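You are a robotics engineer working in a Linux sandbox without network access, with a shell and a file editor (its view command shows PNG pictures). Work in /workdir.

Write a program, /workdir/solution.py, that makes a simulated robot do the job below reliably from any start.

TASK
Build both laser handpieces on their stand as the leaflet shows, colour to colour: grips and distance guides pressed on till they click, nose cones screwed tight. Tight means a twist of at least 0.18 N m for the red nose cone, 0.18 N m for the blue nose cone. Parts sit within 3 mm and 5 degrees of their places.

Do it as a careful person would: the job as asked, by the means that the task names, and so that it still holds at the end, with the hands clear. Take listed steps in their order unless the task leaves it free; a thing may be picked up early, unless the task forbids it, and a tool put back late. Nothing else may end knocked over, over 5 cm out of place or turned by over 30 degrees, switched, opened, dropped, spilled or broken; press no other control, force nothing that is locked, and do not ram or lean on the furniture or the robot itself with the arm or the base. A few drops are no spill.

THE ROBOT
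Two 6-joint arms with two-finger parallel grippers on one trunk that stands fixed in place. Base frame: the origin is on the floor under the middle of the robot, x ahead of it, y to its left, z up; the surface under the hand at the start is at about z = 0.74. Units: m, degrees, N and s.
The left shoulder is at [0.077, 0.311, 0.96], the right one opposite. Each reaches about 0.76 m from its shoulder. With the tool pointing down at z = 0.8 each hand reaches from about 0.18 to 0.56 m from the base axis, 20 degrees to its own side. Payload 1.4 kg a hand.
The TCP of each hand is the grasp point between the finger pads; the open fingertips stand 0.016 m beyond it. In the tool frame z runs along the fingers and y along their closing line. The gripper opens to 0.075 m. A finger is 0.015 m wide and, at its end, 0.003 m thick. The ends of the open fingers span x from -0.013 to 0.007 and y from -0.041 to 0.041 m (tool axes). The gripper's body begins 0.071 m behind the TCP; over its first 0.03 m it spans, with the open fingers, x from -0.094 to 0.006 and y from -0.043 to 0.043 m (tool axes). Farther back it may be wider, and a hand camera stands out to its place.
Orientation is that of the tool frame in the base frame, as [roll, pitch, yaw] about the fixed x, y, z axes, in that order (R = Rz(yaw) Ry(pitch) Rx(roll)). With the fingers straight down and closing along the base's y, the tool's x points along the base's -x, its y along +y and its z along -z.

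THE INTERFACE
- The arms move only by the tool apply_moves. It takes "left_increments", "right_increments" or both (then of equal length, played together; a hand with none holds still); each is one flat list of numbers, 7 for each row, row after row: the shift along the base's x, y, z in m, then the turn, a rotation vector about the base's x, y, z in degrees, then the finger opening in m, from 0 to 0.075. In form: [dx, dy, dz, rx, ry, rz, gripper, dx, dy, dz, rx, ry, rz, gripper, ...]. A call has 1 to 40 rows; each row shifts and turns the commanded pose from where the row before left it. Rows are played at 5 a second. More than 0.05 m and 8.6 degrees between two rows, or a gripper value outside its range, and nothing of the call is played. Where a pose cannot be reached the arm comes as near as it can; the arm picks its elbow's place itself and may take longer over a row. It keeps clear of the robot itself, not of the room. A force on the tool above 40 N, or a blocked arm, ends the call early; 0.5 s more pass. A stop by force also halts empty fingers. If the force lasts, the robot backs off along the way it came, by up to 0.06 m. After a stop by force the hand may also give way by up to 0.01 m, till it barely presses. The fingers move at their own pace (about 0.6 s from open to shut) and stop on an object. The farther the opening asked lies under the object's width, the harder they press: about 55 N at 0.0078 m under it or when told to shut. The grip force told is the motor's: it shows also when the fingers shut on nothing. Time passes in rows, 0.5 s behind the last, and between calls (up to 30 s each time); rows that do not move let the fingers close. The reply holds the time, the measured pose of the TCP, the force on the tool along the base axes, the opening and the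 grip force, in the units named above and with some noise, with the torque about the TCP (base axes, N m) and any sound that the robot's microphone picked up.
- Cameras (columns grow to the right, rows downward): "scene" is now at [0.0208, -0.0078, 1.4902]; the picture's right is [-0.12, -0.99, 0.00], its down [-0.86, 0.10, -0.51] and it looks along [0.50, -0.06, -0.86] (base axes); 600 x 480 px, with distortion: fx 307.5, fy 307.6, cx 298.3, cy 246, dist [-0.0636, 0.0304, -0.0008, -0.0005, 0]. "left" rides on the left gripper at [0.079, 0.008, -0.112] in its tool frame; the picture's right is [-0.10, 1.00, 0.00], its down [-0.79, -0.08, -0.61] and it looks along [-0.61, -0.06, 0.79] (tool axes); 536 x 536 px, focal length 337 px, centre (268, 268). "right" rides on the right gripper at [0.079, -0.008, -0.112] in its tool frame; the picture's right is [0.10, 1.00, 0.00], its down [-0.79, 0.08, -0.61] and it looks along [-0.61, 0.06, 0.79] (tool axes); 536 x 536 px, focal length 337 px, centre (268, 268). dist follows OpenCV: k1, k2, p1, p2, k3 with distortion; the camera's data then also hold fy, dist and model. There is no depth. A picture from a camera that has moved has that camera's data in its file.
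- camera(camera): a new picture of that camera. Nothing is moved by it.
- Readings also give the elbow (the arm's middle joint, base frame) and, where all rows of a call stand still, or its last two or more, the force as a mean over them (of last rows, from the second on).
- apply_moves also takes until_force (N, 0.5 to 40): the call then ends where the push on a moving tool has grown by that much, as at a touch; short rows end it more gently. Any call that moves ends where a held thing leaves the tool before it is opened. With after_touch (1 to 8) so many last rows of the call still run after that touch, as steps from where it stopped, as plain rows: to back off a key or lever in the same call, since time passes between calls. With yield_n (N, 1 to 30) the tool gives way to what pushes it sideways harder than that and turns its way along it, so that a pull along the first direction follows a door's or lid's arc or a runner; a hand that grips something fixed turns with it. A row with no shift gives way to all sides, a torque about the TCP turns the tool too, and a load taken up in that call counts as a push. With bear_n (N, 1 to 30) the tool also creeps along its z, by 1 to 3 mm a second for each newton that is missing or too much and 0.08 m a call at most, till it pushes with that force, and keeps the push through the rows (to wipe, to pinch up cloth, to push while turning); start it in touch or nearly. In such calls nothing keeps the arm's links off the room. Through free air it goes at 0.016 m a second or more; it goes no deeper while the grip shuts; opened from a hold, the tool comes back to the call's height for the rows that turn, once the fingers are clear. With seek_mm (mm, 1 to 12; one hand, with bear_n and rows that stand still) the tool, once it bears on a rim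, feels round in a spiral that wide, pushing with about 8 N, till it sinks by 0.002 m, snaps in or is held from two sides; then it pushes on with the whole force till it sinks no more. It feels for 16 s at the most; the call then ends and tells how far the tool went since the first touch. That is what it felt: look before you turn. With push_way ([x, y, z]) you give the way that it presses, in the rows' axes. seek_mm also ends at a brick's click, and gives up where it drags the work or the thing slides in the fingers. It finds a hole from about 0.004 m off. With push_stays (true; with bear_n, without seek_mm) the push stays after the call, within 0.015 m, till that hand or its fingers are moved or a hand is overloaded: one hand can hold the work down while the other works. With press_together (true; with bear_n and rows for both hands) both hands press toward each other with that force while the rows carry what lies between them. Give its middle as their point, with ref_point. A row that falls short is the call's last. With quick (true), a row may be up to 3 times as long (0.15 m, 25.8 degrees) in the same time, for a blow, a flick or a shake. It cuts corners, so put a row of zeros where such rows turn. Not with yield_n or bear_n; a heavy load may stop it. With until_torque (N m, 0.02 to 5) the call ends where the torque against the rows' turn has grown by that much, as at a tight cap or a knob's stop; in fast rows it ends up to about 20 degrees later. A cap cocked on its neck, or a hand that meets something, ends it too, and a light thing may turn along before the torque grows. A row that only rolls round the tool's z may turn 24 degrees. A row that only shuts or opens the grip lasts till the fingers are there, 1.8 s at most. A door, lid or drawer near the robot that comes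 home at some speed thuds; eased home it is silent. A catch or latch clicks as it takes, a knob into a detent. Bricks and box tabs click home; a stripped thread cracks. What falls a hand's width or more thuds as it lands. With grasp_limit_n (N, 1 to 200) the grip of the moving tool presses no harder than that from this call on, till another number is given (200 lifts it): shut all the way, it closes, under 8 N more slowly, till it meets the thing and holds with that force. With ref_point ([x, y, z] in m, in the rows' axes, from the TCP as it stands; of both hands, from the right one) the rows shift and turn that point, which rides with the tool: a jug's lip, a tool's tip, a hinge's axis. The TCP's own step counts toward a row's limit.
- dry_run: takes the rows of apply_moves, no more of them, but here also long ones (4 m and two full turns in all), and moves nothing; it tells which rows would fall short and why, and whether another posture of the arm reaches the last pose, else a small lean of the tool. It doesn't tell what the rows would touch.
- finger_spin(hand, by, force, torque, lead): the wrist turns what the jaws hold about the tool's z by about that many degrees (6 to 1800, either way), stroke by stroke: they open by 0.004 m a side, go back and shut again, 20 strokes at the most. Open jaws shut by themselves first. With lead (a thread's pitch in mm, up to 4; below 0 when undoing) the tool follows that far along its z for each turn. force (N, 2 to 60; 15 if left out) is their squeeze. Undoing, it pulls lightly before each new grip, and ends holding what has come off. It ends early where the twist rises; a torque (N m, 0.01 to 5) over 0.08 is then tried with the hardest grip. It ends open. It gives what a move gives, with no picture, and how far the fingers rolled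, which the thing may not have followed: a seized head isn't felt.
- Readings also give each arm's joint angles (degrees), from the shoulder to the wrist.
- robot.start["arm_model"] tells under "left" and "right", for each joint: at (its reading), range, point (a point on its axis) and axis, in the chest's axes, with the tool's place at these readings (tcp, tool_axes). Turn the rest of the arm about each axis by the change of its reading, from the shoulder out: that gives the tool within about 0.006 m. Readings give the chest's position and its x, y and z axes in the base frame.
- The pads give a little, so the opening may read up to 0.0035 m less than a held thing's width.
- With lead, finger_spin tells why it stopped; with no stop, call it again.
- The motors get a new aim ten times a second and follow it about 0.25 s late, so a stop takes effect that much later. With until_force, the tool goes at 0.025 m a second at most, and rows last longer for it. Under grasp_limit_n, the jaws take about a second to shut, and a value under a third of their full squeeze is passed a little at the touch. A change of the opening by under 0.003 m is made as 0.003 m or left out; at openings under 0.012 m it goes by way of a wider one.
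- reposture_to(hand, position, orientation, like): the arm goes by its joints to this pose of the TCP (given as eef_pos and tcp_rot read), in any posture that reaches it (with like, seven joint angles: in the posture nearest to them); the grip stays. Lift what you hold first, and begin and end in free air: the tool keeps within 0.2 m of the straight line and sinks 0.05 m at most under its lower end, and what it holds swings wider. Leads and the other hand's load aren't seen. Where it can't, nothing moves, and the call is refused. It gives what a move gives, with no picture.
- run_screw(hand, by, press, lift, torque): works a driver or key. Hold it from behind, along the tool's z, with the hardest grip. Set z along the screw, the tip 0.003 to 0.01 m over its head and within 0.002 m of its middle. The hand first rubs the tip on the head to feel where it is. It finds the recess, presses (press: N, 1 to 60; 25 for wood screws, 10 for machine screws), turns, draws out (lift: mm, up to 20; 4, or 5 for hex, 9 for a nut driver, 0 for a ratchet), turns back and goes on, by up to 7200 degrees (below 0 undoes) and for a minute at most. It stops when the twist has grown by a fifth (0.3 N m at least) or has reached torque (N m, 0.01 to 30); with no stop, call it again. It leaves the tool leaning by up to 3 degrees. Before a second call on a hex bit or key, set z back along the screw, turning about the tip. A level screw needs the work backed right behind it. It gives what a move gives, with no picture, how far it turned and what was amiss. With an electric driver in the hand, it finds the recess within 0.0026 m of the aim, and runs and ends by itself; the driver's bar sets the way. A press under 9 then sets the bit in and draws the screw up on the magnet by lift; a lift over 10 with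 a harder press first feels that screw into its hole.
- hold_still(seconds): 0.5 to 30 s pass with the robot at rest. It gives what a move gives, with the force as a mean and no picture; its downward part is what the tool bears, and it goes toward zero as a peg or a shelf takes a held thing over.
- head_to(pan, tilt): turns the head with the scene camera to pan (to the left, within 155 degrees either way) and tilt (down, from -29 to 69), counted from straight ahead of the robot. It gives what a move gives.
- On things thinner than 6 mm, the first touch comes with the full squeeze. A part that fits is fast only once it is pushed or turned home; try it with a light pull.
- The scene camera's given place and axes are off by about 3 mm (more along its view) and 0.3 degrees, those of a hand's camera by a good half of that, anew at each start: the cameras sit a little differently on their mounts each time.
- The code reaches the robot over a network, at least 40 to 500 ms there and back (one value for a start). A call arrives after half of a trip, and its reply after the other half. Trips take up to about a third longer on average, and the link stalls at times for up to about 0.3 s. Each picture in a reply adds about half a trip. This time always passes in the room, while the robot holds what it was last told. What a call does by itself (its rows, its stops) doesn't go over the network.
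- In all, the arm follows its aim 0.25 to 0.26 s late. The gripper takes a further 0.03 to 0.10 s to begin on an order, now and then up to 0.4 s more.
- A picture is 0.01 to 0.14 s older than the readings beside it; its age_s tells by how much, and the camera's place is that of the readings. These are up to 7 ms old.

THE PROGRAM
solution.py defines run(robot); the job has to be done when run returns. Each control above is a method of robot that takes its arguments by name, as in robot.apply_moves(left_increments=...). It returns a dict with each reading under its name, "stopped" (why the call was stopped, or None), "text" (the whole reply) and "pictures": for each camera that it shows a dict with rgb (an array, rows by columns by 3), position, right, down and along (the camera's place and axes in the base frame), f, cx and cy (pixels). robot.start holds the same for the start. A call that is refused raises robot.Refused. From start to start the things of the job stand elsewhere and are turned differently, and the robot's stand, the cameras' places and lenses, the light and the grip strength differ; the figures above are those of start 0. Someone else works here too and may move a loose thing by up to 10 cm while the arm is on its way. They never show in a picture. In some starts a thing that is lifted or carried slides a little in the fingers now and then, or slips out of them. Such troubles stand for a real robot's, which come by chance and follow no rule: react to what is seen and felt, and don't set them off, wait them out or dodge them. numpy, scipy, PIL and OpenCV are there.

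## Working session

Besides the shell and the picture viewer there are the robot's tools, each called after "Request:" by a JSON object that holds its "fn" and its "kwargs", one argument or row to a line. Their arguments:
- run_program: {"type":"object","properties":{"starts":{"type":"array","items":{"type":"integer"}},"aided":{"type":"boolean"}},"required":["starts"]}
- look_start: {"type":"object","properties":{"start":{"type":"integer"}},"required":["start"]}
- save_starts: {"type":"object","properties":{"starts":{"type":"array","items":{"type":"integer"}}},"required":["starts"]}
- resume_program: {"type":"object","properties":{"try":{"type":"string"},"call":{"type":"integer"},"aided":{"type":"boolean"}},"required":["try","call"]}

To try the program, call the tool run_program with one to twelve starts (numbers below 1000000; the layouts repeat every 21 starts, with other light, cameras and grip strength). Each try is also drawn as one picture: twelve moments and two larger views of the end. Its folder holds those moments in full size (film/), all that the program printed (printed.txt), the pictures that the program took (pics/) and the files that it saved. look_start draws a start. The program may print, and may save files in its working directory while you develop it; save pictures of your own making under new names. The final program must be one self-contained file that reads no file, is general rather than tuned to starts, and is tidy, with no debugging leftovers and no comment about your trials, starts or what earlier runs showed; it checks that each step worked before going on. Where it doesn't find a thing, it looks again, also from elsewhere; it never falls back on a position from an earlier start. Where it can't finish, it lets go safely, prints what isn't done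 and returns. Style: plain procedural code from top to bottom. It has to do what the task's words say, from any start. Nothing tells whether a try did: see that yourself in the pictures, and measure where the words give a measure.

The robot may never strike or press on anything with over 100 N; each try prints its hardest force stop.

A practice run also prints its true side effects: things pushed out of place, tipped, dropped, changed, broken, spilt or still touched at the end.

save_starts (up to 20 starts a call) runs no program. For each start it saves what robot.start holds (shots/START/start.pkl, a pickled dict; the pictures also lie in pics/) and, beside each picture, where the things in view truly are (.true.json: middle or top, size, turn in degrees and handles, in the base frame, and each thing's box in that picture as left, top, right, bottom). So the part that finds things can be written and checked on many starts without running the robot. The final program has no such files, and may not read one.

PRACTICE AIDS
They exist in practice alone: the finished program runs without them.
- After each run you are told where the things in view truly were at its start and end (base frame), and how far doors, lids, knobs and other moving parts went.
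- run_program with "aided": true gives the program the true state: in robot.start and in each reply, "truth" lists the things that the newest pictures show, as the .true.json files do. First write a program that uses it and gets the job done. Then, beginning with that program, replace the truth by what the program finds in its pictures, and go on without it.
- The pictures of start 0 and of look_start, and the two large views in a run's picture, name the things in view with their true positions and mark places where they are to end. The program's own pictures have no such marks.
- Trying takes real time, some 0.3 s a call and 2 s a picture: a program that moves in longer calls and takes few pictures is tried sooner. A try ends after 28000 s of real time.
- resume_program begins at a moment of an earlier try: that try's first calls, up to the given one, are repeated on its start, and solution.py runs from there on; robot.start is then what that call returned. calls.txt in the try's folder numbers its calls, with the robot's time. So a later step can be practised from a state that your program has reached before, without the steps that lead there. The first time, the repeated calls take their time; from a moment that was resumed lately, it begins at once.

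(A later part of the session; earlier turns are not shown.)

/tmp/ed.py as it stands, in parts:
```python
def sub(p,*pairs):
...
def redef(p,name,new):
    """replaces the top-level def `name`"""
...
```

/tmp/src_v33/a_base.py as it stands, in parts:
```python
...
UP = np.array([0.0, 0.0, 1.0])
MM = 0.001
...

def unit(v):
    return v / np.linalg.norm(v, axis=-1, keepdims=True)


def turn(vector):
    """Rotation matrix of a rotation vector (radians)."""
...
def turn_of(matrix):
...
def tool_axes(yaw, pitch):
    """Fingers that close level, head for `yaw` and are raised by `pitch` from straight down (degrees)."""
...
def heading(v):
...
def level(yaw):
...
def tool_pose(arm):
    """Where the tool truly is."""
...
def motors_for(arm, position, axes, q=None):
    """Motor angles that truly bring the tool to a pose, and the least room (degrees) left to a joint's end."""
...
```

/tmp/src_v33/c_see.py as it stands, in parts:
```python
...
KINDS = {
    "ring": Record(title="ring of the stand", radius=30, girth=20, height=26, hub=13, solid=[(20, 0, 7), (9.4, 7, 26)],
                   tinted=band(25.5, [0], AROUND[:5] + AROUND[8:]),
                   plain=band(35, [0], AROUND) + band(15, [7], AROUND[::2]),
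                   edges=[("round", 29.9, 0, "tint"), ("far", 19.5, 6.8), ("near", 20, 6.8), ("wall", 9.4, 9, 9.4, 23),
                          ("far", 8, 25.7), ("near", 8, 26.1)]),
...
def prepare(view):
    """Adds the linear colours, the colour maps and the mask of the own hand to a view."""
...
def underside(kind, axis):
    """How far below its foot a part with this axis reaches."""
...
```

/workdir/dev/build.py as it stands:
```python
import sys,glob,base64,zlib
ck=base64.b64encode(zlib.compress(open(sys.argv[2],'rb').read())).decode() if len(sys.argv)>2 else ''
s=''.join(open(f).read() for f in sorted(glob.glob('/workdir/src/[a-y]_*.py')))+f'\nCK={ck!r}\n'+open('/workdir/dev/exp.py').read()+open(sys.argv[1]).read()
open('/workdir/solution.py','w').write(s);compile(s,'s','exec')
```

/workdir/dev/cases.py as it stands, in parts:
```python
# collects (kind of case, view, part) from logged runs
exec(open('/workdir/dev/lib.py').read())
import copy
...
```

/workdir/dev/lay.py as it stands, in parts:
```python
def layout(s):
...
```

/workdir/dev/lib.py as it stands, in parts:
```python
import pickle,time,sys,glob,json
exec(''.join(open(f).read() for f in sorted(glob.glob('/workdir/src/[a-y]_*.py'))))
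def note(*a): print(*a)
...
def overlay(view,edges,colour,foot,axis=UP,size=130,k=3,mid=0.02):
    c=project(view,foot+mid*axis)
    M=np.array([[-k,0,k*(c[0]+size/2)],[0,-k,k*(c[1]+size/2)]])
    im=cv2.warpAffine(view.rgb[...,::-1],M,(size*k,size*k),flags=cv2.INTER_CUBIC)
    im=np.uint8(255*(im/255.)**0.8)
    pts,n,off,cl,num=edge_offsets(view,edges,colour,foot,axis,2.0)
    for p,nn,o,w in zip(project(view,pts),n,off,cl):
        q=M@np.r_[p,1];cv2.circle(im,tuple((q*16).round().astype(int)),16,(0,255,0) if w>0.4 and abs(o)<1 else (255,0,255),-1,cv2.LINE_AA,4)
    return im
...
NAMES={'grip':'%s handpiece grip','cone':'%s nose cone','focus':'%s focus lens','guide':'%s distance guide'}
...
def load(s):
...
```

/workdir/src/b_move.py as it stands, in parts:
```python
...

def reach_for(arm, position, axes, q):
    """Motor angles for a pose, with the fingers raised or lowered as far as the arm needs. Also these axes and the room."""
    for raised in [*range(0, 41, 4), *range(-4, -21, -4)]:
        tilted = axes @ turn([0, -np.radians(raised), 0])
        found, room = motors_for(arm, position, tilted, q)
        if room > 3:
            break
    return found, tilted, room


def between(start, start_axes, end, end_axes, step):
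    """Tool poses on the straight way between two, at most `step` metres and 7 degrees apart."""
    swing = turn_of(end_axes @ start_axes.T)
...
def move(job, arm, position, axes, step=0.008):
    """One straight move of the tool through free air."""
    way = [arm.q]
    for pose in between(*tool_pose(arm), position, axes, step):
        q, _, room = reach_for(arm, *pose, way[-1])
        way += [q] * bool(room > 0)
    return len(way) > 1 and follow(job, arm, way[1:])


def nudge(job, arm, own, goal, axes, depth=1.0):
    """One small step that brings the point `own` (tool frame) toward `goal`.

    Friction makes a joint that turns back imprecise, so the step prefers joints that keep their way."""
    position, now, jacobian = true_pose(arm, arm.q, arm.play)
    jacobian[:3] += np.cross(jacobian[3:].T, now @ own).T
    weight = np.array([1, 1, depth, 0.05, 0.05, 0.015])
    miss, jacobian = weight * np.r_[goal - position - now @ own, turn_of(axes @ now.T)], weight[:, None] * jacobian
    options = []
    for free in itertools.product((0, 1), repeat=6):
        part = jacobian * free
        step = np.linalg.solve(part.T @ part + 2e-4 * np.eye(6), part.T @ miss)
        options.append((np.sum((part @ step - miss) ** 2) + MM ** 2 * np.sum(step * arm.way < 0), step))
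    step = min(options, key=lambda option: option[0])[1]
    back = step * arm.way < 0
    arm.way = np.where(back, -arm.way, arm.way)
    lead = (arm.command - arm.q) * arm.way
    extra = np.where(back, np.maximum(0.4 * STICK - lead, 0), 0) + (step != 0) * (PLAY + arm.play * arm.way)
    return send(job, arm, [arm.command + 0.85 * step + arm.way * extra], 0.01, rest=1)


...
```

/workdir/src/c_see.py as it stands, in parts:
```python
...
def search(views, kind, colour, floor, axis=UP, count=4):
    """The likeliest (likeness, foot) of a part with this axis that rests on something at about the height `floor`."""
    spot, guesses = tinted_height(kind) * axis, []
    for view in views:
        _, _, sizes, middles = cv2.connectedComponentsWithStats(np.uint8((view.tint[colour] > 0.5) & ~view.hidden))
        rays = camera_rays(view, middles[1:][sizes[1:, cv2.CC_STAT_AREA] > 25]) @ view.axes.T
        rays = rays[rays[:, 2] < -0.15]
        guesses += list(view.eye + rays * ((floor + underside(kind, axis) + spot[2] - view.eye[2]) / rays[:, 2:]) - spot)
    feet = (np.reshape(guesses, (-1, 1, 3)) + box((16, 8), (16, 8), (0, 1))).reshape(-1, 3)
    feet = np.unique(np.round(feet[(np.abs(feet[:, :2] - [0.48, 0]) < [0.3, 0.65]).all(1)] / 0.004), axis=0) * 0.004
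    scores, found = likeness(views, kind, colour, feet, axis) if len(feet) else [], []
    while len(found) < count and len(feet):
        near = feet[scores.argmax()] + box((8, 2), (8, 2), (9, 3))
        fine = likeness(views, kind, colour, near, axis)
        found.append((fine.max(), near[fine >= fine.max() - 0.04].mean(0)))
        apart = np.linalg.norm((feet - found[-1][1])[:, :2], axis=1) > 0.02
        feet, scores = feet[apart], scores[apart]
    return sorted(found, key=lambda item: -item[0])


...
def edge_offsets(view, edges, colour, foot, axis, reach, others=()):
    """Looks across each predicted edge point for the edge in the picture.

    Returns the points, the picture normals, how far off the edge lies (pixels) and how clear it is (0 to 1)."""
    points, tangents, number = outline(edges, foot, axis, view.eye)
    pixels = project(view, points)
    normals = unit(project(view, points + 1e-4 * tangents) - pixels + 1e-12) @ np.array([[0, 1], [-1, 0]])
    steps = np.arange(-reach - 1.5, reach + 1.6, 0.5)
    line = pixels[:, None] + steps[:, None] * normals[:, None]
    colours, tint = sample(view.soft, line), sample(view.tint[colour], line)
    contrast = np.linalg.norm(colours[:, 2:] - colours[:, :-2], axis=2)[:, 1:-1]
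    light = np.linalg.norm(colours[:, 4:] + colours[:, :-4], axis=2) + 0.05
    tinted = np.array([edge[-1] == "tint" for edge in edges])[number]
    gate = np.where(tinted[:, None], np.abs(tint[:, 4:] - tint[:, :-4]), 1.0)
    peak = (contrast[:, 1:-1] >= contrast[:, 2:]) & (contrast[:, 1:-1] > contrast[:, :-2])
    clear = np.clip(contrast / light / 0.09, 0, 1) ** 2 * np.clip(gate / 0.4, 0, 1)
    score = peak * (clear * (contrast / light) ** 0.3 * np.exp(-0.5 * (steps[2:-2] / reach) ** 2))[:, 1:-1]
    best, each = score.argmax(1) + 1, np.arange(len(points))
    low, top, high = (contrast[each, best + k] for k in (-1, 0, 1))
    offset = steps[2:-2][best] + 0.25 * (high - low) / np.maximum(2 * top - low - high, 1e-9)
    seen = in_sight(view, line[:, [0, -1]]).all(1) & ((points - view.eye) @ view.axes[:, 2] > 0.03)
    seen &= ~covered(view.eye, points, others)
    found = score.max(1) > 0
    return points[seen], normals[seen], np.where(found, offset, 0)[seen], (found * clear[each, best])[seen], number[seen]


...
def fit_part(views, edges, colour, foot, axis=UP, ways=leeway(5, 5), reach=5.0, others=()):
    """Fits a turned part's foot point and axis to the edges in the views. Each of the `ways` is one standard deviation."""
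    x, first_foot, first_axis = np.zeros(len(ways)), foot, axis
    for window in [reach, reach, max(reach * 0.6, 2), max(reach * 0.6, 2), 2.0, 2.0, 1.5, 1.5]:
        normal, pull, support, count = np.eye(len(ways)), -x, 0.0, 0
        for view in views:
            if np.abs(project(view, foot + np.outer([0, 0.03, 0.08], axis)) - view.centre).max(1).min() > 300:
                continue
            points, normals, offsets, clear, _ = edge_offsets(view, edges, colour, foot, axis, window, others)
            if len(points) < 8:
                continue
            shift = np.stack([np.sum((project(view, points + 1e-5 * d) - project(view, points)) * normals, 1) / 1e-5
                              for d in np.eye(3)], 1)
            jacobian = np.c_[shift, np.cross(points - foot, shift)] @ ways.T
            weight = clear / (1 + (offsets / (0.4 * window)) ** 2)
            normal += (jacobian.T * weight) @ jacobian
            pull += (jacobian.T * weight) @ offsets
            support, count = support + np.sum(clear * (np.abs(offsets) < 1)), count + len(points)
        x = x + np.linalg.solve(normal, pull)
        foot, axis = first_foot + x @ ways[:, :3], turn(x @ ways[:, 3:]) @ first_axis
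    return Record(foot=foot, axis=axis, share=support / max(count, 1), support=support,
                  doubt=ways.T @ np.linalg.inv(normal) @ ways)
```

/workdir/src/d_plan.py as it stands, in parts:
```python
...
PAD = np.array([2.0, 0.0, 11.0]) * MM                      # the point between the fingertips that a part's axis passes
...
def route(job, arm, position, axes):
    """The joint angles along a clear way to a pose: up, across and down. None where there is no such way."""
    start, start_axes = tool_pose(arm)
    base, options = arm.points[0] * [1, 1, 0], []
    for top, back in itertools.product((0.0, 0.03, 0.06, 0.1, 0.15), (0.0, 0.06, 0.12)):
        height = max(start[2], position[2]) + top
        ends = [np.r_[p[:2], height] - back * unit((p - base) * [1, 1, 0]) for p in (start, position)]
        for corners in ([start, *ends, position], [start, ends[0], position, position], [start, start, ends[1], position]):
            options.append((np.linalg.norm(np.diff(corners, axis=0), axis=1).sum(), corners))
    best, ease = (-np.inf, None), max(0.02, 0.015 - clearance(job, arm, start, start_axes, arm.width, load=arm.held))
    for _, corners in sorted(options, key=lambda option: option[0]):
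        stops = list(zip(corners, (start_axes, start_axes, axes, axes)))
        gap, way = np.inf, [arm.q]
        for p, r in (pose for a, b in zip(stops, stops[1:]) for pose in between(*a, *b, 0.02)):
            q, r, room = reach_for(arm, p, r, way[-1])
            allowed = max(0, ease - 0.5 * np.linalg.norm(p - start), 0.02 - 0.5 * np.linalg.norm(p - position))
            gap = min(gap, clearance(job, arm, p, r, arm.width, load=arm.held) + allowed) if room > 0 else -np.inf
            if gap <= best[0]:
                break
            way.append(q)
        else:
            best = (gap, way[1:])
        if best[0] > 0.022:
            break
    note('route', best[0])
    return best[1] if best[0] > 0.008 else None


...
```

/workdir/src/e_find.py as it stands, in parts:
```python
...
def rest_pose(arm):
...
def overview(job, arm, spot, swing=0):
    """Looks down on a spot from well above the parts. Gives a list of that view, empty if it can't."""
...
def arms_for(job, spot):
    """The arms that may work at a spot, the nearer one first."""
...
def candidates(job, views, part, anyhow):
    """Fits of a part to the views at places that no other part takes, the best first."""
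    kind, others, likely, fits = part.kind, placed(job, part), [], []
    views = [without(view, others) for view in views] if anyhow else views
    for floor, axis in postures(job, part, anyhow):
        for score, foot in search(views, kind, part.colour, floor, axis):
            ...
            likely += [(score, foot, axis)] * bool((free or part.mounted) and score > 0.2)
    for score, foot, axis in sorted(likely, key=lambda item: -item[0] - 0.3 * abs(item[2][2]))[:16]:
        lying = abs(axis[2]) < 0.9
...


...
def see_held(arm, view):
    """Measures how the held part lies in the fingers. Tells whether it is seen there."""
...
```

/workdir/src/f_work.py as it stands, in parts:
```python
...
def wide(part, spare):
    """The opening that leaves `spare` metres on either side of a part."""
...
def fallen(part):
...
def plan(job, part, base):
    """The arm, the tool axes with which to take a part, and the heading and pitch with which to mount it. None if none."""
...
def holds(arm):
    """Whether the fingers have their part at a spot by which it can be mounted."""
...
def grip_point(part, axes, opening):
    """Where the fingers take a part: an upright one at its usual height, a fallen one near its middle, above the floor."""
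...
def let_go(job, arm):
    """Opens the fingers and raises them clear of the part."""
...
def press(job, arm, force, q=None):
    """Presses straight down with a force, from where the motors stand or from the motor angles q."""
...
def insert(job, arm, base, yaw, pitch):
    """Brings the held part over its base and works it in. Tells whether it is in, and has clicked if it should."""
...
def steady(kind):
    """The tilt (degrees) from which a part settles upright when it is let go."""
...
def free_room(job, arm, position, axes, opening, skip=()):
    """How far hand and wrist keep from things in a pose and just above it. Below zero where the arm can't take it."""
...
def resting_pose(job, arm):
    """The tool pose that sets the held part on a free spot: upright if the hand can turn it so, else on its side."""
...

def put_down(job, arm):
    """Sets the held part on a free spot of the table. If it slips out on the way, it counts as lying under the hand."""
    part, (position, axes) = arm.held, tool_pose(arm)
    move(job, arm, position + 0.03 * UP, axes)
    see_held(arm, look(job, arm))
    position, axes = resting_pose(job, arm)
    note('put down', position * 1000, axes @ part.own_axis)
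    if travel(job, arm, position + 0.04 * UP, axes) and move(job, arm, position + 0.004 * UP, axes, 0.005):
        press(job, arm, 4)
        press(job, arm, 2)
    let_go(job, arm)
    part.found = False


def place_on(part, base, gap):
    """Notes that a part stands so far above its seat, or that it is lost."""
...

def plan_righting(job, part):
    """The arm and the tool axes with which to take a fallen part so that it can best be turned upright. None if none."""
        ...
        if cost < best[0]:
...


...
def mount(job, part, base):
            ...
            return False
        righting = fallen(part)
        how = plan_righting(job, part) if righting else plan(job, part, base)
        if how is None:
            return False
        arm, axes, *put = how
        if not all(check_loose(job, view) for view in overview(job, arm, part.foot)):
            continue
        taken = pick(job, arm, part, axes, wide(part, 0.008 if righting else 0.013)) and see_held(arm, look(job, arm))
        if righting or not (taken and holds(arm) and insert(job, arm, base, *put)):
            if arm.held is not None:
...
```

```bash
cd /workdir && cat > /tmp/e2.py <<'E'
exec(open('/tmp/ed.py').read())
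B,D,E_,F,A,C=['/workdir/src/'+n for n in('b_move.py','d_plan.py','e_find.py','f_work.py','a_base.py','c_see.py')]
redef(B,'reach_for','''
def reach_for(arm, position, axes, q):
    """Room, motor angles and axes for a pose, with the fingers raised or lowered as far as the arm needs."""
    options = []
    for raised in [*range(0, 41, 4), *range(-4, -21, -4)]:
        tilted = axes @ turn([0, -np.radians(raised), 0])
        found, room = motors_for(arm, position, tilted, q)
        options.append((room, found, tilted))
        if room > 3:
            break
    return max(options, key=rating)
''')
sub(B,('q, _, room = reach_for','room, q, _ = reach_for'))
sub(D,('q, r, room = reach_for','room, q, r = reach_for'),('key=lambda option: option[0]','key=rating'))
sub(A,('''def unit(v):''','''def rating(option):
    return option[0]


def unit(v):'''))
s=open(F).read().replace('key=lambda option: option[0]','key=rating');open(F,'w').write(s)
sub(E_,('''key=lambda item: -item[0] - 0.3''','''key=lambda item: -item[0] - 0.3'''))
sub(C,('sorted(found, key=lambda item: -item[0])','found'),
(''',
                  doubt=ways.T @ np.linalg.inv(normal) @ ways)''',')'),
('points, normals, offsets, clear, _ = edge_offsets','points, normals, offsets, clear = edge_offsets'),
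(', (found * clear[each, best])[seen], number[seen]',', (found * clear[each, best])[seen]'),
('''        found.append((fine.max()''','''        found.append((fine.max()'''))
sub(B,('min(options, key=lambda option: option[0])[1]','min(options, key=rating)[1]'))
sub('/workdir/dev/lib.py',('pts,n,off,cl,num=edge','pts,n,off,cl=edge'))
redef(F,'put_down','''
def put_down(job, arm):
    """Sets the held part on a free spot of the table. If it slips out on the way, it counts as lying under the hand."""
    part, (position, axes) = arm.held, tool_pose(arm)
    move(job, arm, position + 0.03 * UP, axes)
    if arm.width > 0.008:
        see_held(arm, look(job, arm))
        position, axes = resting_pose(job, arm)
        note('put down', position * 1000, axes @ part.own_axis)
        if travel(job, arm, position + 0.04 * UP, axes) and move(job, arm, position + 0.004 * UP, axes, 0.005):
            press(job, arm, 4)
            press(job, arm, 2)
    let_go(job, arm)
    part.found, part.foot[2] = False, job.table + underside(part.kind, part.axis)
''')
redef(F,'plan_righting','''
def plan_moving(job, part):
    """The arm and the tool axes with which to take a part that lies badly, so as to stand it on a free spot. None if none."""
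    opening, options, best = wide(part, 0.008), [], (30, None, None, 0)
    alongs = (0, 18, -18) if part.name == "grip" else (0,)
    for arm, pitch, off, roll in itertools.product(arms_for(job, part.foot), range(-28, 57, 7), (0, 20, -20),
                                                   (0, 12, -12, 24, -24)):
        for way in [part.foot - arm.points[0]] if abs(part.axis[2]) > 0.9 else [part.axis, -part.axis]:
            yaw = heading(way) + off
            axes = turn(np.radians(roll) * level(yaw)) @ tool_axes(yaw, pitch)
            own_axis = axes.T @ part.axis
            beyond = max(abs(np.degrees(np.arctan2(-own_axis[0], -own_axis[2])) - 16) - 44, 0)
            tried = sum(hand == arm.hand and np.linalg.norm(turn_of(axes @ other.T)) < 0.3 for hand, other in part.tried)
            cost = 3 * (beyond > steady(part.kind)) + beyond / 40 + abs(off) / 12 + abs(roll) / 8 + 4 * tried
            options += [(cost + abs(along) / 12 + 30 * part.higher * abs(pitch), arm, axes, along) for along in alongs]
    for cost, arm, axes, along in sorted(options, key=rating):
        if cost < best[0]:
            part.along = along
            gap = free_room(job, arm, grip_point(part, axes, opening) - axes @ PAD, axes, opening, [part])
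            best = min(best, (cost + (max(0, 0.012 - gap) / 0.003) ** 2, arm, axes, along), key=rating)
    note('righting', best[0])
    _, arm, axes, part.along = best
    if arm is None:
        return None
    part.tried.append((arm.hand, axes))
    return arm, axes
''')
sub(F,('''        righting = fallen(part)
        how = plan_righting(job, part) if righting else plan(job, part, base)
        if how is None:
            return False
        arm, axes, *put = how
''','''        how = (None if fallen(part) else plan(job, part, base)) or plan_moving(job, part)
        if how is None:
            return False
        arm, axes, *put = how
'''),
('wide(part, 0.008 if righting else 0.013)','wide(part, 0.013 if put else 0.008)'),
('if righting or not (taken and holds(arm) and insert(job, arm, base, *put)):','if not (put and taken and holds(arm) and insert(job, arm, base, *put)):'))
E
python3 /tmp/e2.py && sed -i 's/plan_righting/plan_moving/' /tmp/rt.py && cat > /tmp/t3.py <<'E'
exec(open('/workdir/dev/lib.py').read());exec(open('/workdir/dev/lay.py').read())
def note(*a): pass
L=pickle.load(open('/workdir/runs/033_start129/log.pkl','rb'))
job=layout(129%21);job.arms=L['arms'];a=job.arms['right']
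print('escape',route(job,a,*rest_pose(a)) is not None)
job=layout(2)
def park(*a): return True
def travel(*a): return True
def look(*a): return 1
for x in np.arange(0.18,0.8,0.04):
    print('%.2f'%x,' '.join('%d%d'%tuple(len([v for s in(45,0,-45) for v in overview(job,a,np.array([x,y,0.755]),s)]) for a in job.arms.values()) for y in np.arange(-0.1,0.66,0.05)))
E
python3 /tmp/t3.py
```

```text
escape True
0.18 33 33 33 33 33 33 33 23 23 21 31 31 30 30 30 30
0.22 33 33 33 33 33 33 33 33 33 31 31 31 30 30 30 30
0.26 33 33 33 33 33 33 33 33 33 31 31 31 30 30 30 30
0.30 33 33 33 33 33 33 33 33 33 31 31 30 30 30 30 30
0.34 33 33 33 33 33 33 33 33 31 31 31 30 30 30 30 30
0.38 33 33 33 33 33 33 33 33 31 31 31 30 30 30 30 30
0.42 33 33 33 33 33 33 33 31 31 31 30 30 30 30 30 30
0.46 33 33 33 33 33 33 33 31 31 31 30 30 30 30 30 30
0.50 33 33 33 33 33 33 31 31 31 30 30 30 30 30 30 30
0.54 33 33 33 33 33 31 31 31 31 30 30 30 30 30 30 30
0.58 13 33 33 33 31 31 31 31 30 30 30 30 30 30 30 30
0.62 13 13 33 31 31 31 31 30 30 30 30 30 30 30 30 10
0.66 13 12 11 21 31 31 31 30 30 30 30 30 30 20 10 10
0.70 11 11 11 11 11 10 30 30 30 30 30 10 10 10 10 10
0.74 01 11 11 11 10 10 10 10 10 10 10 10 10 10 10 10
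0.78 01 01 11 10 10 10 10 10 10 10 10 10 10 10 10 00
```

```bash
cd /workdir && cat > /tmp/t4.py <<'E'
exec(open('/workdir/dev/lib.py').read())
import re
def note(*a): pass
# re-run the three-view finds of the drop runs with the upside-down postures added
for run in sys.argv[1:]:
    L=pickle.load(open(f'/workdir/runs/{run}/log.pkl','rb'));V=L['pics'][14:]
    done=set()
    for i in range(len(V)-2):
        vs=V[i:i+3]
        if any(v.held is not None for v in vs) or not all(b.call-a.call<=4 for a,b in zip(vs,vs[1:])): continue
        lost=[(n,c) for n,c,f in vs[0].parts if f is None]
        if not lost or lost[0][0] not in('cone','grip') or [(n,c) for n,c,f in vs[2].parts if f is None]!=lost: continue
        n,c=lost[0];t=vs[2].T[NAMES[n]%c];cen=np.array(t['centre'])
        if max(np.linalg.norm(np.cross(v.tool_axes[:,2],cen-v.tool)) for v in vs)>0.04 or (n,c,tuple(cen)) in done: continue
        done.add((n,c,tuple(cen)))
        job=Record(table=0.74,parts=[Record(name=a,kind=KINDS[a],colour=b,foot=f,axis=UP,found=f is not None,mounted=a=='ring') for a,b,f in vs[0].parts])
        part=next(p for p in job.parts if not p.found)
        F=candidates(job,[prepare(v) for v in vs],part,True)
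        print(run,n,c,cen,t['tilt'],[(round(np.degrees(np.arccos(f.axis[2]))),((f.foot+f.axis*part.kind.height*MM/2-cen)*1000).round().tolist(),round(float(f.share),2),round(float(f.score),2),int(f.support)) for f in F[:1]+[f for f in F if f.axis@F[0].axis<0.7][:1]],flush=True)
E
python3 /tmp/t4.py 033_start132 033_start128 033_start129 > /tmp/a.txt & python3 /tmp/t4.py 033_start130 033_start131 033_start133 > /tmp/b.txt; wait; cat /tmp/a.txt /tmp/b.txt
```

```text
033_start132 grip blue [0.27 0.06 0.76] 90 [(90, [5.0, -0.0, 3.0], 0.89, 0.91, 597), (79, [-30.0, 34.0, -0.0], 0.29, 0.83, 171)]
033_start132 cone blue [0.41 0.17 0.77] 0 [(0, [5.0, 0.0, 3.0], 0.8, 0.83, 366)]
033_start132 grip blue [0.28 0.02 0.79] 0 [(0, [5.0, 1.0, 4.0], 0.73, 0.85, 490), (82, [26.0, -18.0, -9.0], 0.25, 0.44, 165)]
033_start132 cone blue [0.36 0.12 0.77] 176 [(180, [4.0, 1.0, 1.0], 0.63, 0.51, 363), (0, [7.0, 2.0, 7.0], 0.46, 0.13, 211)]
033_start132 cone blue [0.35 0.12 0.77] 180 [(180, [5.0, -0.0, 2.0], 0.66, 0.44, 375), (0, [9.0, 0.0, 7.0], 0.48, 0.15, 219)]
033_start128 grip red [0.3  0.03 0.79] 0 [(0, [-5.0, -2.0, 3.0], 0.87, 0.9, 587), (82, [17.0, -19.0, -9.0], 0.24, 0.47, 158)]
033_start129 grip blue [0.55 0.12 0.76] 90 [(91, [-4.0, -2.0, -2.0], 0.68, 0.88, 484), (92, [49.0, 13.0, -3.0], 0.19, 0.75, 131)]
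033_start129 grip blue [ 0.34 -0.01  0.76] 90 [(89, [-5.0, -1.0, -1.0], 0.79, 0.91, 528), (0, [-15.0, -33.0, 31.0], 0.19, 0.25, 130)]
033_start130 grip red [ 0.33 -0.    0.76] 90 [(90, [-1.0, -0.0, -0.0], 0.87, 0.91, 586), (82, [33.0, -38.0, -3.0], 0.41, 0.91, 267)]
033_start130 grip red [0.34 0.   0.76] 90 [(90, [-1.0, -2.0, 3.0], 0.73, 0.91, 532), (88, [31.0, -43.0, 2.0], 0.44, 0.91, 291)]
033_start130 grip red [ 0.26 -0.01  0.76] 90 [(90, [0.0, -0.0, -0.0], 0.86, 0.88, 574), (79, [-25.0, -43.0, -4.0], 0.25, 0.8, 136)]
033_start130 grip red [ 0.29 -0.02  0.79] 0 [(0, [0.0, 0.0, -0.0], 0.85, 0.89, 569), (85, [11.0, 18.0, -6.0], 0.23, 0.41, 152)]
033_start130 grip blue [0.3  0.03 0.79] 0 [(0, [-1.0, -1.0, 3.0], 0.79, 0.82, 532), (85, [17.0, -20.0, -9.0], 0.25, 0.54, 166)]
033_start130 cone red [0.47 0.29 0.77] 0 [(0, [-0.0, -1.0, 2.0], 0.75, 0.79, 345), (180, [-2.0, -2.0, -3.0], 0.39, 0.68, 221)]
033_start131 grip blue [0.69 0.25 0.76] 90 [(89, [-1.0, -0.0, 4.0], 0.65, 0.78, 449), (81, [-8.0, -50.0, 0.0], 0.24, 0.7, 166)]
033_start131 grip blue [ 0.28 -0.02  0.79] 0 [(0, [-0.0, -1.0, 2.0], 0.73, 0.82, 493), (95, [16.0, 19.0, 1.0], 0.25, 0.49, 166)]
033_start131 cone blue [0.55 0.36 0.77] 0 [(0, [-1.0, -1.0, 5.0], 0.72, 0.81, 331), (180, [2.0, -2.0, -8.0], 0.35, 0.51, 202)]
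033_start131 cone red [0.39 0.34 0.76] 106 [(105, [-1.0, -1.0, 3.0], 0.71, 0.91, 324), (92, [6.0, -6.0, -2.0], 0.24, 0.65, 138)]
033_start131 cone red [0.25 0.03 0.76] 106 [(106, [-0.0, -1.0, 2.0], 0.62, 0.89, 284), (93, [9.0, -5.0, -5.0], 0.28, 0.77, 160)]
033_start131 cone red [ 0.34 -0.03  0.77] 0 [(0, [-0.0, -1.0, 3.0], 0.69, 0.72, 315), (180, [-0.0, 1.0, -6.0], 0.38, 0.64, 215)]
033_start133 grip blue [0.27 0.01 0.76] 90 [(90, [-4.0, -5.0, 2.0], 0.83, 0.91, 557), (86, [-35.0, 35.0, 1.0], 0.28, 0.85, 194)]
033_start133 grip blue [0.29 0.03 0.79] 0 [(0, [-4.0, -5.0, 3.0], 0.78, 0.83, 523), (84, [16.0, -23.0, -7.0], 0.24, 0.49, 158)]
```

```bash
cd /workdir && python3 dev/build.py dev/drop.py
```

```text
(no output)
```

Request:
{"fn": "run_program", "kwargs": {
  "starts": [128,129,130,131,132,133],
  "aided": true
}}

```text
start 128: the program ran to its end; ended at 2002 s after 993 calls; force stops 0; side effects: none; picture: runs/035_start128/film.png
truly, at the start (base frame, m): handpiece stand middle [0.512, 0.029, 0.762], turned 14.0 degrees; red focus lens middle [0.48, -0.195, 0.757], turned -90.0 degrees; tip lens middle [0.525, -0.215, 0.752], turned -90.0 degrees; blue focus lens middle [0.48, -0.285, 0.757], turned -90.0 degrees; tip lens middle [0.525, -0.265, 0.752], turned -90.0 degrees; red handpiece grip middle [0.569, 0.195, 0.792], turned -90.0 degrees; red nose cone middle [0.488, 0.284, 0.77], turned -90.0 degrees; red distance guide middle [0.57, -0.298, 0.771], turned -90.0 degrees; blue handpiece grip middle [0.568, 0.285, 0.792], turned -90.0 degrees; blue nose cone middle [0.489, 0.194, 0.77], turned -90.0 degrees; blue distance guide middle [0.57, -0.182, 0.771], turned -90.0 degrees; grip tray middle [0.529, 0.24, 0.747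], turned -90.0 degrees; optics tray middle [0.525, -0.24, 0.747], turned -90.0 degrees
truly, at the end (base frame, m): handpiece stand middle [0.512, 0.029, 0.762], turned 14.0 degrees; tip lens middle [0.454, 0.021, 0.906], turned 93.0 degrees; tip lens middle [0.566, 0.049, 0.906], turned -108.0 degrees; red handpiece grip middle [0.454, 0.02, 0.816], turned -148.0 degrees; red nose cone middle [0.454, 0.02, 0.878], turned -145.0 degrees; red distance guide middle [0.454, 0.02, 0.919], turned -50.0 degrees; blue handpiece grip middle [0.567, 0.049, 0.816], turned -109.0 degrees; blue nose cone middle [0.567, 0.049, 0.878], turned -86.0 degrees; blue distance guide middle [0.567, 0.049, 0.919], turned -56.0 degrees; optics tray middle [0.525, -0.24, 0.747], turned -90.0 degrees; grip tray middle [0.528, 0.24, 0.747], turned -90.0 degrees

start 129: the program ran to its end; ended at 492 s after 238 calls; force stops 0; side effects: none; picture: runs/035_start129/film.png
truly, at the start (base frame, m): handpiece stand middle [0.446, 0.066, 0.762], turned -76.0 degrees; red focus lens middle [0.48, -0.145, 0.757], turned -90.0 degrees; tip lens middle [0.525, -0.165, 0.752], turned -90.0 degrees; blue focus lens middle [0.48, -0.235, 0.757], turned -90.0 degrees; tip lens middle [0.525, -0.215, 0.752], turned -90.0 degrees; red handpiece grip middle [0.565, 0.286, 0.792], turned -88.0 degrees; red nose cone middle [0.483, 0.374, 0.77], turned -88.0 degrees; red distance guide middle [0.57, -0.248, 0.771], turned -90.0 degrees; blue handpiece grip middle [0.563, 0.376, 0.792], turned -88.0 degrees; blue nose cone middle [0.485, 0.284, 0.77], turned -88.0 degrees; blue distance guide middle [0.57, -0.132, 0.771], turned -90.0 degrees; grip tray middle [0.524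, 0.33, 0.747], turned -88.0 degrees; optics tray middle [0.525, -0.19, 0.747], turned -90.0 degrees
truly, at the end (base frame, m): handpiece stand middle [0.446, 0.066, 0.762], turned -76.0 degrees; red focus lens middle [0.48, -0.145, 0.757], turned -90.0 degrees; tip lens middle [0.525, -0.165, 0.752], turned -90.0 degrees; blue focus lens middle [0.48, -0.235, 0.757], turned -90.0 degrees; tip lens middle [0.525, -0.215, 0.752], turned -90.0 degrees; red handpiece grip middle [0.515, 0.273, 0.794], turned -93.0 degrees; red nose cone middle [0.483, 0.374, 0.77], turned -89.0 degrees; red distance guide middle [0.57, -0.248, 0.771], turned -90.0 degrees; blue handpiece grip middle [0.466, 0.011, 0.816], turned -141.0 degrees; blue nose cone middle [0.485, 0.284, 0.77], turned -88.0 degrees; blue distance guide middle [0.57, -0.132, 0.771], turned -90.0 degrees; grip tray middle [0.524, 0.33, 0.747], turned -89.0 degrees; optics tray middle [0.525, -0.19, 0.747], turned -90.0 degrees

start 130: the program ran to its end; ended at 1450 s after 922 calls; force stops 0; side effects: none; picture: runs/035_start130/film.png
truly, at the start (base frame, m): handpiece stand middle [0.494, 0.016, 0.762], turned -142.0 degrees; red focus lens middle [0.48, -0.195, 0.757], turned -90.0 degrees; tip lens middle [0.525, -0.215, 0.752], turned -90.0 degrees; blue focus lens middle [0.48, -0.285, 0.757], turned -90.0 degrees; tip lens middle [0.525, -0.265, 0.752], turned -90.0 degrees; red handpiece grip middle [0.564, 0.211, 0.792], turned -93.0 degrees; red nose cone middle [0.489, 0.305, 0.77], turned -93.0 degrees; red distance guide middle [0.57, -0.298, 0.771], turned -90.0 degrees; blue handpiece grip middle [0.569, 0.301, 0.792], turned -93.0 degrees; blue nose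 cone middle [0.484, 0.215, 0.77], turned -93.0 degrees; blue distance guide middle [0.57, -0.182, 0.771], turned -90.0 degrees; optics tray middle [0.525, -0.24, 0.747], turned -90.0 degrees; grip tray middle [0.527, 0.258, 0.747], turned -93.0 degrees
truly, at the end (base frame, m): handpiece stand middle [0.494, 0.017, 0.762], turned -143.0 degrees; red focus lens middle [0.439, -0.101, 0.751], turned 124.0 degrees; tip lens middle [0.525, -0.215, 0.752], turned -90.0 degrees; blue focus lens middle [0.48, -0.285, 0.757], turned -90.0 degrees; tip lens middle [0.525, -0.265, 0.752], turned -90.0 degrees; red handpiece grip middle [0.544, 0.047, 0.816], turned -112.0 degrees; red nose cone middle [0.489, 0.305, 0.77], turned -93.0 degrees; red distance guide middle [0.57, -0.298, 0.771], turned -90.0 degrees; blue handpiece grip middle [0.451, -0.023, 0.816], turned -133.0 degrees; blue nose cone middle [0.484, 0.215, 0.77], turned -93.0 degrees; blue distance guide middle [0.57, -0.182, 0.771], turned -90.0 degrees; grip tray middle [0.527, 0.258, 0.747], turned -93.0 degrees; optics tray middle [0.525, -0.24, 0.747], turned -90.0 degrees

start 131: the program ran to its end; ended at 124 s after 58 calls; force stops 0; side effects: none; picture: runs/035_start131/film.png
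truly, at the start (base frame, m): handpiece stand middle [0.439, 0.146, 0.762], turned 30.0 degrees; red focus lens middle [0.48, -0.095, 0.757], turned -90.0 degrees; tip lens middle [0.525, -0.115, 0.752], turned -90.0 degrees; blue focus lens middle [0.48, -0.185, 0.757], turned -90.0 degrees; tip lens middle [0.525, -0.165, 0.752], turned -90.0 degrees; red handpiece grip middle [0.581, 0.345, 0.792], turned -85.0 degrees; red nose cone middle [0.494, 0.429, 0.77], turned -85.0 degrees; red distance guide middle [0.57, -0.198, 0.771], turned -90.0 degrees; blue handpiece grip middle [0.574, 0.435, 0.792], turned -85.0 degrees; blue nose cone middle [0.502, 0.339, 0.77], turned -85.0 degrees; blue distance guide middle [0.57, -0.082, 0.771], turned -90.0 degrees; grip tray middle [0.538, 0.387, 0.747], turned -85.0 degrees; optics tray middle [0.525, -0.14, 0.747], turned -90.0 degrees
truly, at the end (base frame, m): handpiece stand middle [0.439, 0.146, 0.762], turned 30.0 degrees; red focus lens middle [0.48, -0.095, 0.757], turned -90.0 degrees; tip lens middle [0.525, -0.115, 0.752], turned -90.0 degrees; blue focus lens middle [0.48, -0.185, 0.757], turned -90.0 degrees; tip lens middle [0.525, -0.165, 0.752], turned -90.0 degrees; red handpiece grip middle [0.581, 0.345, 0.792], turned -85.0 degrees; red nose cone middle [0.494, 0.429, 0.77], turned -85.0 degrees; red distance guide middle [0.57, -0.198, 0.771], turned -90.0 degrees; blue handpiece grip middle [0.822, 0.292, 0.757], turned 134.0 degrees; blue nose cone middle [0.502, 0.339, 0.77], turned -85.0 degrees; blue distance guide middle [0.57, -0.082, 0.771], turned -90.0 degrees; grip tray middle [0.538, 0.387, 0.747], turned -85.0 degrees; optics tray middle [0.525, -0.14, 0.747], turned -90.0 degrees

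start 132: the program ran to its end; ended at 691 s after 353 calls; force stops 0; side effects: none; picture: runs/035_start132/film.png
truly, at the start (base frame, m): handpiece stand middle [0.493, -0.038, 0.762], turned -91.0 degrees; red focus lens middle [0.43, -0.245, 0.757], turned -90.0 degrees; tip lens middle [0.475, -0.265, 0.752], turned -90.0 degrees; blue focus lens middle [0.43, -0.335, 0.757], turned -90.0 degrees; tip lens middle [0.475, -0.315, 0.752], turned -90.0 degrees; red handpiece grip middle [0.518, 0.181, 0.792], turned -89.0 degrees; red nose cone middle [0.437, 0.27, 0.77], turned -89.0 degrees; red distance guide middle [0.52, -0.348, 0.771], turned -90.0 degrees; blue handpiece grip middle [0.517, 0.271, 0.792], turned -89.0 degrees; blue nose cone middle [0.438, 0.18, 0.77], turned -89.0 degrees; blue distance guide middle [0.52, -0.232, 0.771], turned -90.0 degrees; grip tray middle [0.478, 0.225, 0.747], turned -89.0 degrees; optics tray middle [0.475, -0.29, 0.747], turned -90.0 degrees
truly, at the end (base frame, m): handpiece stand middle [0.493, -0.038, 0.762], turned -91.0 degrees; red focus lens middle [0.5, 0.019, 0.865], turned -62.0 degrees; tip lens middle [0.475, -0.265, 0.752], turned -90.0 degrees; tip lens middle [0.475, -0.315, 0.752], turned -90.0 degrees; red handpiece grip middle [0.5, 0.019, 0.816], turned -106.0 degrees; red nose cone middle [0.195, 0.276, 0.766], turned -101.0 degrees; red distance guide middle [0.52, -0.348, 0.771], turned -90.0 degrees; blue handpiece grip middle [0.497, -0.097, 0.816], turned -130.0 degrees; blue nose cone middle [0.497, -0.097, 0.878], turned -148.0 degrees; blue distance guide middle [0.52, -0.232, 0.771], turned -90.0 degrees; optics tray middle [0.475, -0.29, 0.747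], turned -90.0 degrees; grip tray middle [0.478, 0.225, 0.747], turned -89.0 degrees

start 133: the program ran to its end; ended at 1058 s after 493 calls; force stops 0; side effects: hp cone blue on the floor; picture: runs/035_start133/film.png
truly, at the start (base frame, m): handpiece stand middle [0.503, -0.007, 0.762], turned -152.0 degrees; red focus lens middle [0.48, -0.195, 0.757], turned -90.0 degrees; tip lens middle [0.525, -0.215, 0.752], turned -90.0 degrees; blue focus lens middle [0.48, -0.285, 0.757], turned -90.0 degrees; tip lens middle [0.525, -0.265, 0.752], turned -90.0 degrees; red handpiece grip middle [0.567, 0.202, 0.792], turned -88.0 degrees; red nose cone middle [0.484, 0.289, 0.77], turned -88.0 degrees; red distance guide middle [0.57, -0.298, 0.771], turned -90.0 degrees; blue handpiece grip middle [0.564, 0.292, 0.792], turned -88.0 degrees; blue nose cone middle [0.487, 0.199, 0.77], turned -88.0 degrees; blue distance guide middle [0.57, -0.182, 0.771], turned -90.0 degrees; optics tray middle [0.525, -0.24, 0.747], turned -90.0 degrees; grip tray middle [0.526, 0.245, 0.747], turned -88.0 degrees
truly, at the end (base frame, m): handpiece stand middle [0.503, -0.006, 0.762], turned -152.0 degrees; tip lens middle [0.525, -0.215, 0.752], turned -90.0 degrees; blue focus lens middle [0.454, -0.039, 0.865], turned -59.0 degrees; tip lens middle [0.525, -0.265, 0.752], turned -90.0 degrees; red handpiece grip middle [0.557, 0.015, 0.816], turned -112.0 degrees; red nose cone middle [0.557, 0.015, 0.878], turned -145.0 degrees; red distance guide middle [0.57, -0.298, 0.771], turned -90.0 degrees; blue handpiece grip middle [0.454, -0.039, 0.816], turned -129.0 degrees; blue distance guide middle [0.57, -0.182, 0.771], turned -90.0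 degrees; optics tray middle [0.525, -0.24, 0.747], turned -90.0 degrees; grip tray middle [0.526, 0.245, 0.747], turned -88.0 degrees
```

```bash
cd /workdir && python3 /tmp/sum.py 035 200 | grep -v "Not done" | uniq -c | cut -c1-150
```

```text
      1 035_start128
      1    grip blue: DROP [552.5 166.59 937.72]
      1    grip blue: put down [300.96 22.74 806.29] [-0. -0. 1.]
      1    grip blue: find grip blue [317.45 5.91 741.17] [0. 0. 1.] 0.87 584.83
      1    grip blue: true True [([0.322, 0.007, 0.788], -129.0, 0)]
      1    grip blue: replan2
      1    grip red: DROP [478.91 77.7 877.42]
      1    grip red: find grip red [466.98 100.22 774.14] [-0.3 0.95 0. ] 0.83 558.71
      1    grip red: true True [([0.457, 0.148, 0.771], -162.0, 90)]
      1    grip red: righting 4.72
      1    grip red: put down [272.84 55.33 770.58] [-0.66 0.76 0.01]
      1    grip red: find grip red [304.76 19.3 758.39] [-0.66 0.75 0. ] 0.90 607.20
      1    grip red: true True [([0.277, 0.057, 0.757], -138.0, 90)]
      1    grip red: righting 1.88
      1    grip red: put down [289.81 26.68 802.29] [0.09 0.1 0.99]
      1    grip red: find grip red [286.22 20.19 741.17] [0. 0. 1.] 0.89 597.02
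      1    grip red: true True [([0.291, 0.021, 0.788], -159.0, 0)]
      1    grip red: replan2
      1    focus blue: DROP [ 473.37 -251.97 813.46]
      1    focus blue: find focus blue [ 472.43 -245.34 748.74] [0. 0. 1.] 0.91 383.83
      1    focus blue: true True [([0.478, -0.244, 0.757], -86.0, 0)]
      1    focus blue: replan2
      1    cone blue: DROP [499.8 103.11 918.94]
      1    cone blue: #349 heard: thud
      6    cone blue: true False [([0.479, 0.356, 0.765], 43.0, 130)]
      1    cone blue: find cone blue [476.85 333.24 776.78] [ 0.01 0.87 -0.49] 0.46 262.09
      1    cone blue: true True [([0.479, 0.356, 0.765], 43.0, 130)]
      1    cone blue: righting 3.72
      1    cone blue: find cone blue [476.25 334.07 779.56] [-0. 0.85 -0.52] 0.49 281.15
      1    cone blue: true True [([0.479, 0.356, 0.765], 43.0, 130)]
      1    cone blue: righting 3.84
      1    cone blue: find cone blue [475.67 334.16 781.78] [-0.02 0.84 -0.55] 0.51 292.76
      1    cone blue: true True [([0.479, 0.356, 0.765], 43.0, 130)]
      1    cone blue: righting 4.33
      1    cone blue: put down [293.5 31.68 770.79] [-0.67 0.74 0. ]
      1    cone blue: find cone blue [306.69 22.59 760.8 ] [-0.68 0.73 0.01] 0.86 395.66
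      1    cone blue: true True [([0.294, 0.042, 0.76], 43.0, 90)]
      1    cone blue: righting 0.04
      1    cone blue: put down [286.58 23.06 767.1 ] [0.03 0.03 1. ]
      1    cone blue: find cone blue [287.79 23.45 741.8 ] [0. 0. 1.] 0.60 277.45
      1    cone blue: true True [([0.292, 0.024, 0.766], -85.0, 0)]
      1    cone blue: replan2
      1    cone blue: #560 left hand out of reach, approached as far as the arm can: row 1 (row 1: the arm can't take that pose from
      1    tip gold: DROP [513.33 -89.44 916.88]
      1    tip gold: #727 heard: thud
      1    tip gold: find tip gold [415.17 -68.72 744.34] [0. 0. 1.] 0.82 219.47
      1    tip gold: true True [([0.421, -0.068, 0.748], -130.0, 180), ([0.522, -0.085, 0.899], -70.0, 1)]
      1    tip gold: replan2
      1    tip gold: DROP [422.16 -61.96 919.16]
      1    tip gold: #790 heard: thud
      1    tip gold: find tip gold [347.3 -94.49 752.61] [-0.89 -0.46 0. ] 0.78 207.91
      1    tip gold: true True [([0.347, -0.097, 0.749], -65.0, 90), ([0.566, 0.049, 0.906], -108.0, 180)]
      1    tip gold: righting 0.05
      1    tip gold: put down [284.69 -20.85 762.79] [ 0.06 -0.08 1. ]
      1    tip gold: true False [([0.289, -0.025, 0.748], 35.0, 0), ([0.566, 0.049, 0.906], -108.0, 180)]
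      1    tip gold: find tip gold [283.52 -25.75 744.09] [0. 0. 1.] 0.63 169.49
      1    tip gold: true True [([0.289, -0.025, 0.748], 35.0, 0), ([0.566, 0.049, 0.906], -108.0, 180)]
      1    tip gold: replan2
      1    tip gold: true False [([0.229, -0.066, 0.748], 38.0, 0), ([0.566, 0.049, 0.906], -108.0, 180)]
      1    tip gold: find tip gold [223.52 -66.39 744.31] [0. 0. 1.] 0.72 191.74
      1    tip gold: true True [([0.229, -0.066, 0.748], 38.0, 0), ([0.566, 0.049, 0.906], -108.0, 180)]
      1    tip gold: replan3
      1    guide red: Both handpieces are built.
      1 035_start129
      1    grip blue: DROP [549.51 374.39 834.32]
      1    grip blue: put down [303.42 20.52 802.99] [-0. 0. 1.]
      1    grip blue: find grip blue [299.53 20.87 740.27] [0. 0. 1.] 0.69 463.02
      1    grip blue: true True [([0.304, 0.023, 0.788], -146.0, 0)]
      1    grip blue: replan2
      1    grip blue: #76 stopped in row 6 (left hand): the held thing left the tool; the commanded pose is now the measured one
      1    grip blue: find grip blue [331.04 35.15 739.21] [0. 0. 1.] 0.70 467.64
      1    grip blue: true True [([0.335, 0.037, 0.788], -149.0, 0)]
      1    grip blue: replan3
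      1    grip red: DROP [544.14 272.26 897.47]
      1    grip red: #139 heard: thud
      6    grip red: true False [([0.515, 0.273, 0.794], -93.0, 32)]
      1    grip red: The red grip can't be found.
      1 035_start130
      1    focus red: DROP [503.39 -87.88 868.03]
      1    focus red: #121 heard: thud
      1    focus red: find focus red [ 436.17 -110.14 751.95] [ 0.83 0.55 -0.01] 0.87 292.11
      1    focus red: true True [([0.447, -0.103, 0.751], 123.0, 90)]
      1    focus red: righting 2.08
      1    focus red: find focus red [ 435.58 -109.48 751.87] [ 0.81 0.58 -0.01] 0.86 290.59
      1    focus red: true True [([0.446, -0.102, 0.751], 125.0, 90)]
      1    focus red: righting 2.09
      1    focus red: find focus red [ 433.26 -106.79 752.08] [ 0.79 0.61 -0.01] 0.80 267.54
      1    focus red: true True [([0.444, -0.099, 0.751], 127.0, 90)]
      1    focus red: righting 3.86
      1    focus red: find focus red [ 431.81 -106.21 752.18] [ 0.92 0.38 -0.01] 0.86 290.02
      1    focus red: true True [([0.444, -0.101, 0.751], 112.0, 90)]
      1    focus red: righting 2.08
      1    focus red: find focus red [ 430.67 -105.59 751.8 ] [ 0.88 0.48 -0.01] 0.83 279.88
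      1    focus red: true True [([0.442, -0.099, 0.751], 118.0, 90)]
      1    focus red: righting 2.09
      1    focus red: find focus red [ 431.85 -107.62 751.89] [ 0.83 0.56 -0.01] 0.87 291.69
      1    focus red: true True [([0.443, -0.1, 0.751], 124.0, 90)]
      1    focus red: righting 2.32
      1    focus red: find focus red [ 431.54 -107.45 751.87] [ 0.82 0.57 -0. ] 0.87 292.96
      1    focus red: true True [([0.442, -0.1, 0.751], 125.0, 90)]
      1    focus red: righting 2.84
      1    focus red: find focus red [ 431.52 -107.24 751.84] [ 0.82 0.57 -0.01] 0.86 289.07
      1    focus red: true True [([0.442, -0.1, 0.751], 125.0, 90)]
      1    focus red: righting 2.97
      1    focus red: find focus red [ 430.62 -107.6 751.9 ] [ 0.79 0.61 -0.01] 0.83 278.92
      1    focus red: true True [([0.441, -0.1, 0.751], 127.0, 90)]
      1    focus red: righting 3.87
      1    focus red: find focus red [ 428.66 -106.25 751.97] [ 0.89 0.45 -0.01] 0.85 285.63
      1    focus red: true True [([0.44, -0.1, 0.751], 116.0, 90)]
      1    focus red: righting 2.09
      1    focus red: find focus red [ 428.11 -107.22 751.72] [ 0.88 0.47 -0.01] 0.87 292.32
      1    focus red: true True [([0.439, -0.101, 0.751], 118.0, 90)]
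      1    focus red: righting 2.09
      1    focus red: find focus red [ 427.97 -107.55 751.79] [ 0.84 0.54 -0.01] 0.85 286.20
      1    focus red: true True [([0.439, -0.1, 0.751], 122.0, 90)]
      1    focus red: righting 2.72
      1    focus red: find focus red [ 428.06 -107.16 751.73] [ 0.84 0.54 -0.01] 0.86 287.74
      1    focus red: true True [([0.439, -0.1, 0.751], 122.0, 90)]
      1    focus red: righting 2.54
      1    focus red: find focus red [ 428.35 -107.22 751.64] [ 0.83 0.56 -0.02] 0.84 283.68
      1    focus red: true True [([0.439, -0.1, 0.751], 123.0, 90)]
      1    focus red: righting 3.33
      1    focus red: find focus red [ 428.26 -107.43 751.69] [ 0.82 0.57 -0.01] 0.86 287.38
      1    focus red: true True [([0.439, -0.1, 0.751], 124.0, 90)]
      1    focus red: righting 3.80
      1 035_start131
      1    grip blue: DROP [565.9 433.35 928.2 ]
      1    grip blue: #44 heard: thud
      1    grip blue: find grip blue [786.45 257.5 761.22] [0.72 0.7 0. ] 0.64 216.69
      1    grip blue: true True [([0.822, 0.292, 0.757], 134.0, 90)]
      1    grip blue: righting 30
      1 035_start132
      1    cone red: DROP [446.87 131.99 894.51]
      1    cone red: #271 heard: thud, thud
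      2    cone red: true False [([0.195, 0.276, 0.766], -101.0, 0)]
      1    cone red: #315 left hand out of reach, approached as far as the arm can: row 10 (row 10: the arm would meet the robot's 
      3    cone red: true False [([0.195, 0.276, 0.766], -101.0, 0)]
      1    cone red: The red nose cone can't be found.
      1 035_start133
      1    grip red: DROP [550.65 131.83 851.72]
      1    grip red: put down [303.24 21.15 808.42] [0.01 0. 1. ]
      1    grip red: find grip red [318.15 3.95 742.38] [0. 0. 1.] 0.85 570.54
      1    grip red: true True [([0.322, 0.009, 0.788], -126.0, 0)]
      1    grip red: replan2
      1    focus red: DROP [ 469.36 -203.26 799.61]
      1    focus red: find focus red [ 484.45 -202.29 757.23] [ 1. -0.01 -0.02] 0.84 280.80
      1    focus red: true True [([0.502, -0.197, 0.755], -90.0, 90)]
      1    focus red: righting 5.69
      1    focus red: put down [308.89 -14.12 764.08] [ 0.66 0.75 -0.01]
      1    focus red: find focus red [306.55 -32.22 753.11] [ 0.66 0.75 -0.02] 0.89 298.09
      1    focus red: true True [([0.319, -0.019, 0.751], -41.0, 90)]
      1    focus red: righting 0.09
      1    focus red: put down [285.84 -22.53 764.89] [ 0.06 -0.09 0.99]
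      1    focus red: find focus red [287.98 -25.28 743.17] [0. 0. 1.] 0.98 414.00
      1    focus red: true True [([0.292, -0.021, 0.753], -89.0, 0)]
      1    focus red: replan2
      1    cone blue: DROP [481.3 193.04 795.13]
      1    cone blue: #420 heard: thud, thud
      2    cone blue: true False [([-0.205, 0.152, 0.019], -8.0, 106)]
      1    cone blue: true False [([-0.206, 0.153, 0.018], 2.0, 105)]
      1    cone blue: The blue nose cone can't be found.
```

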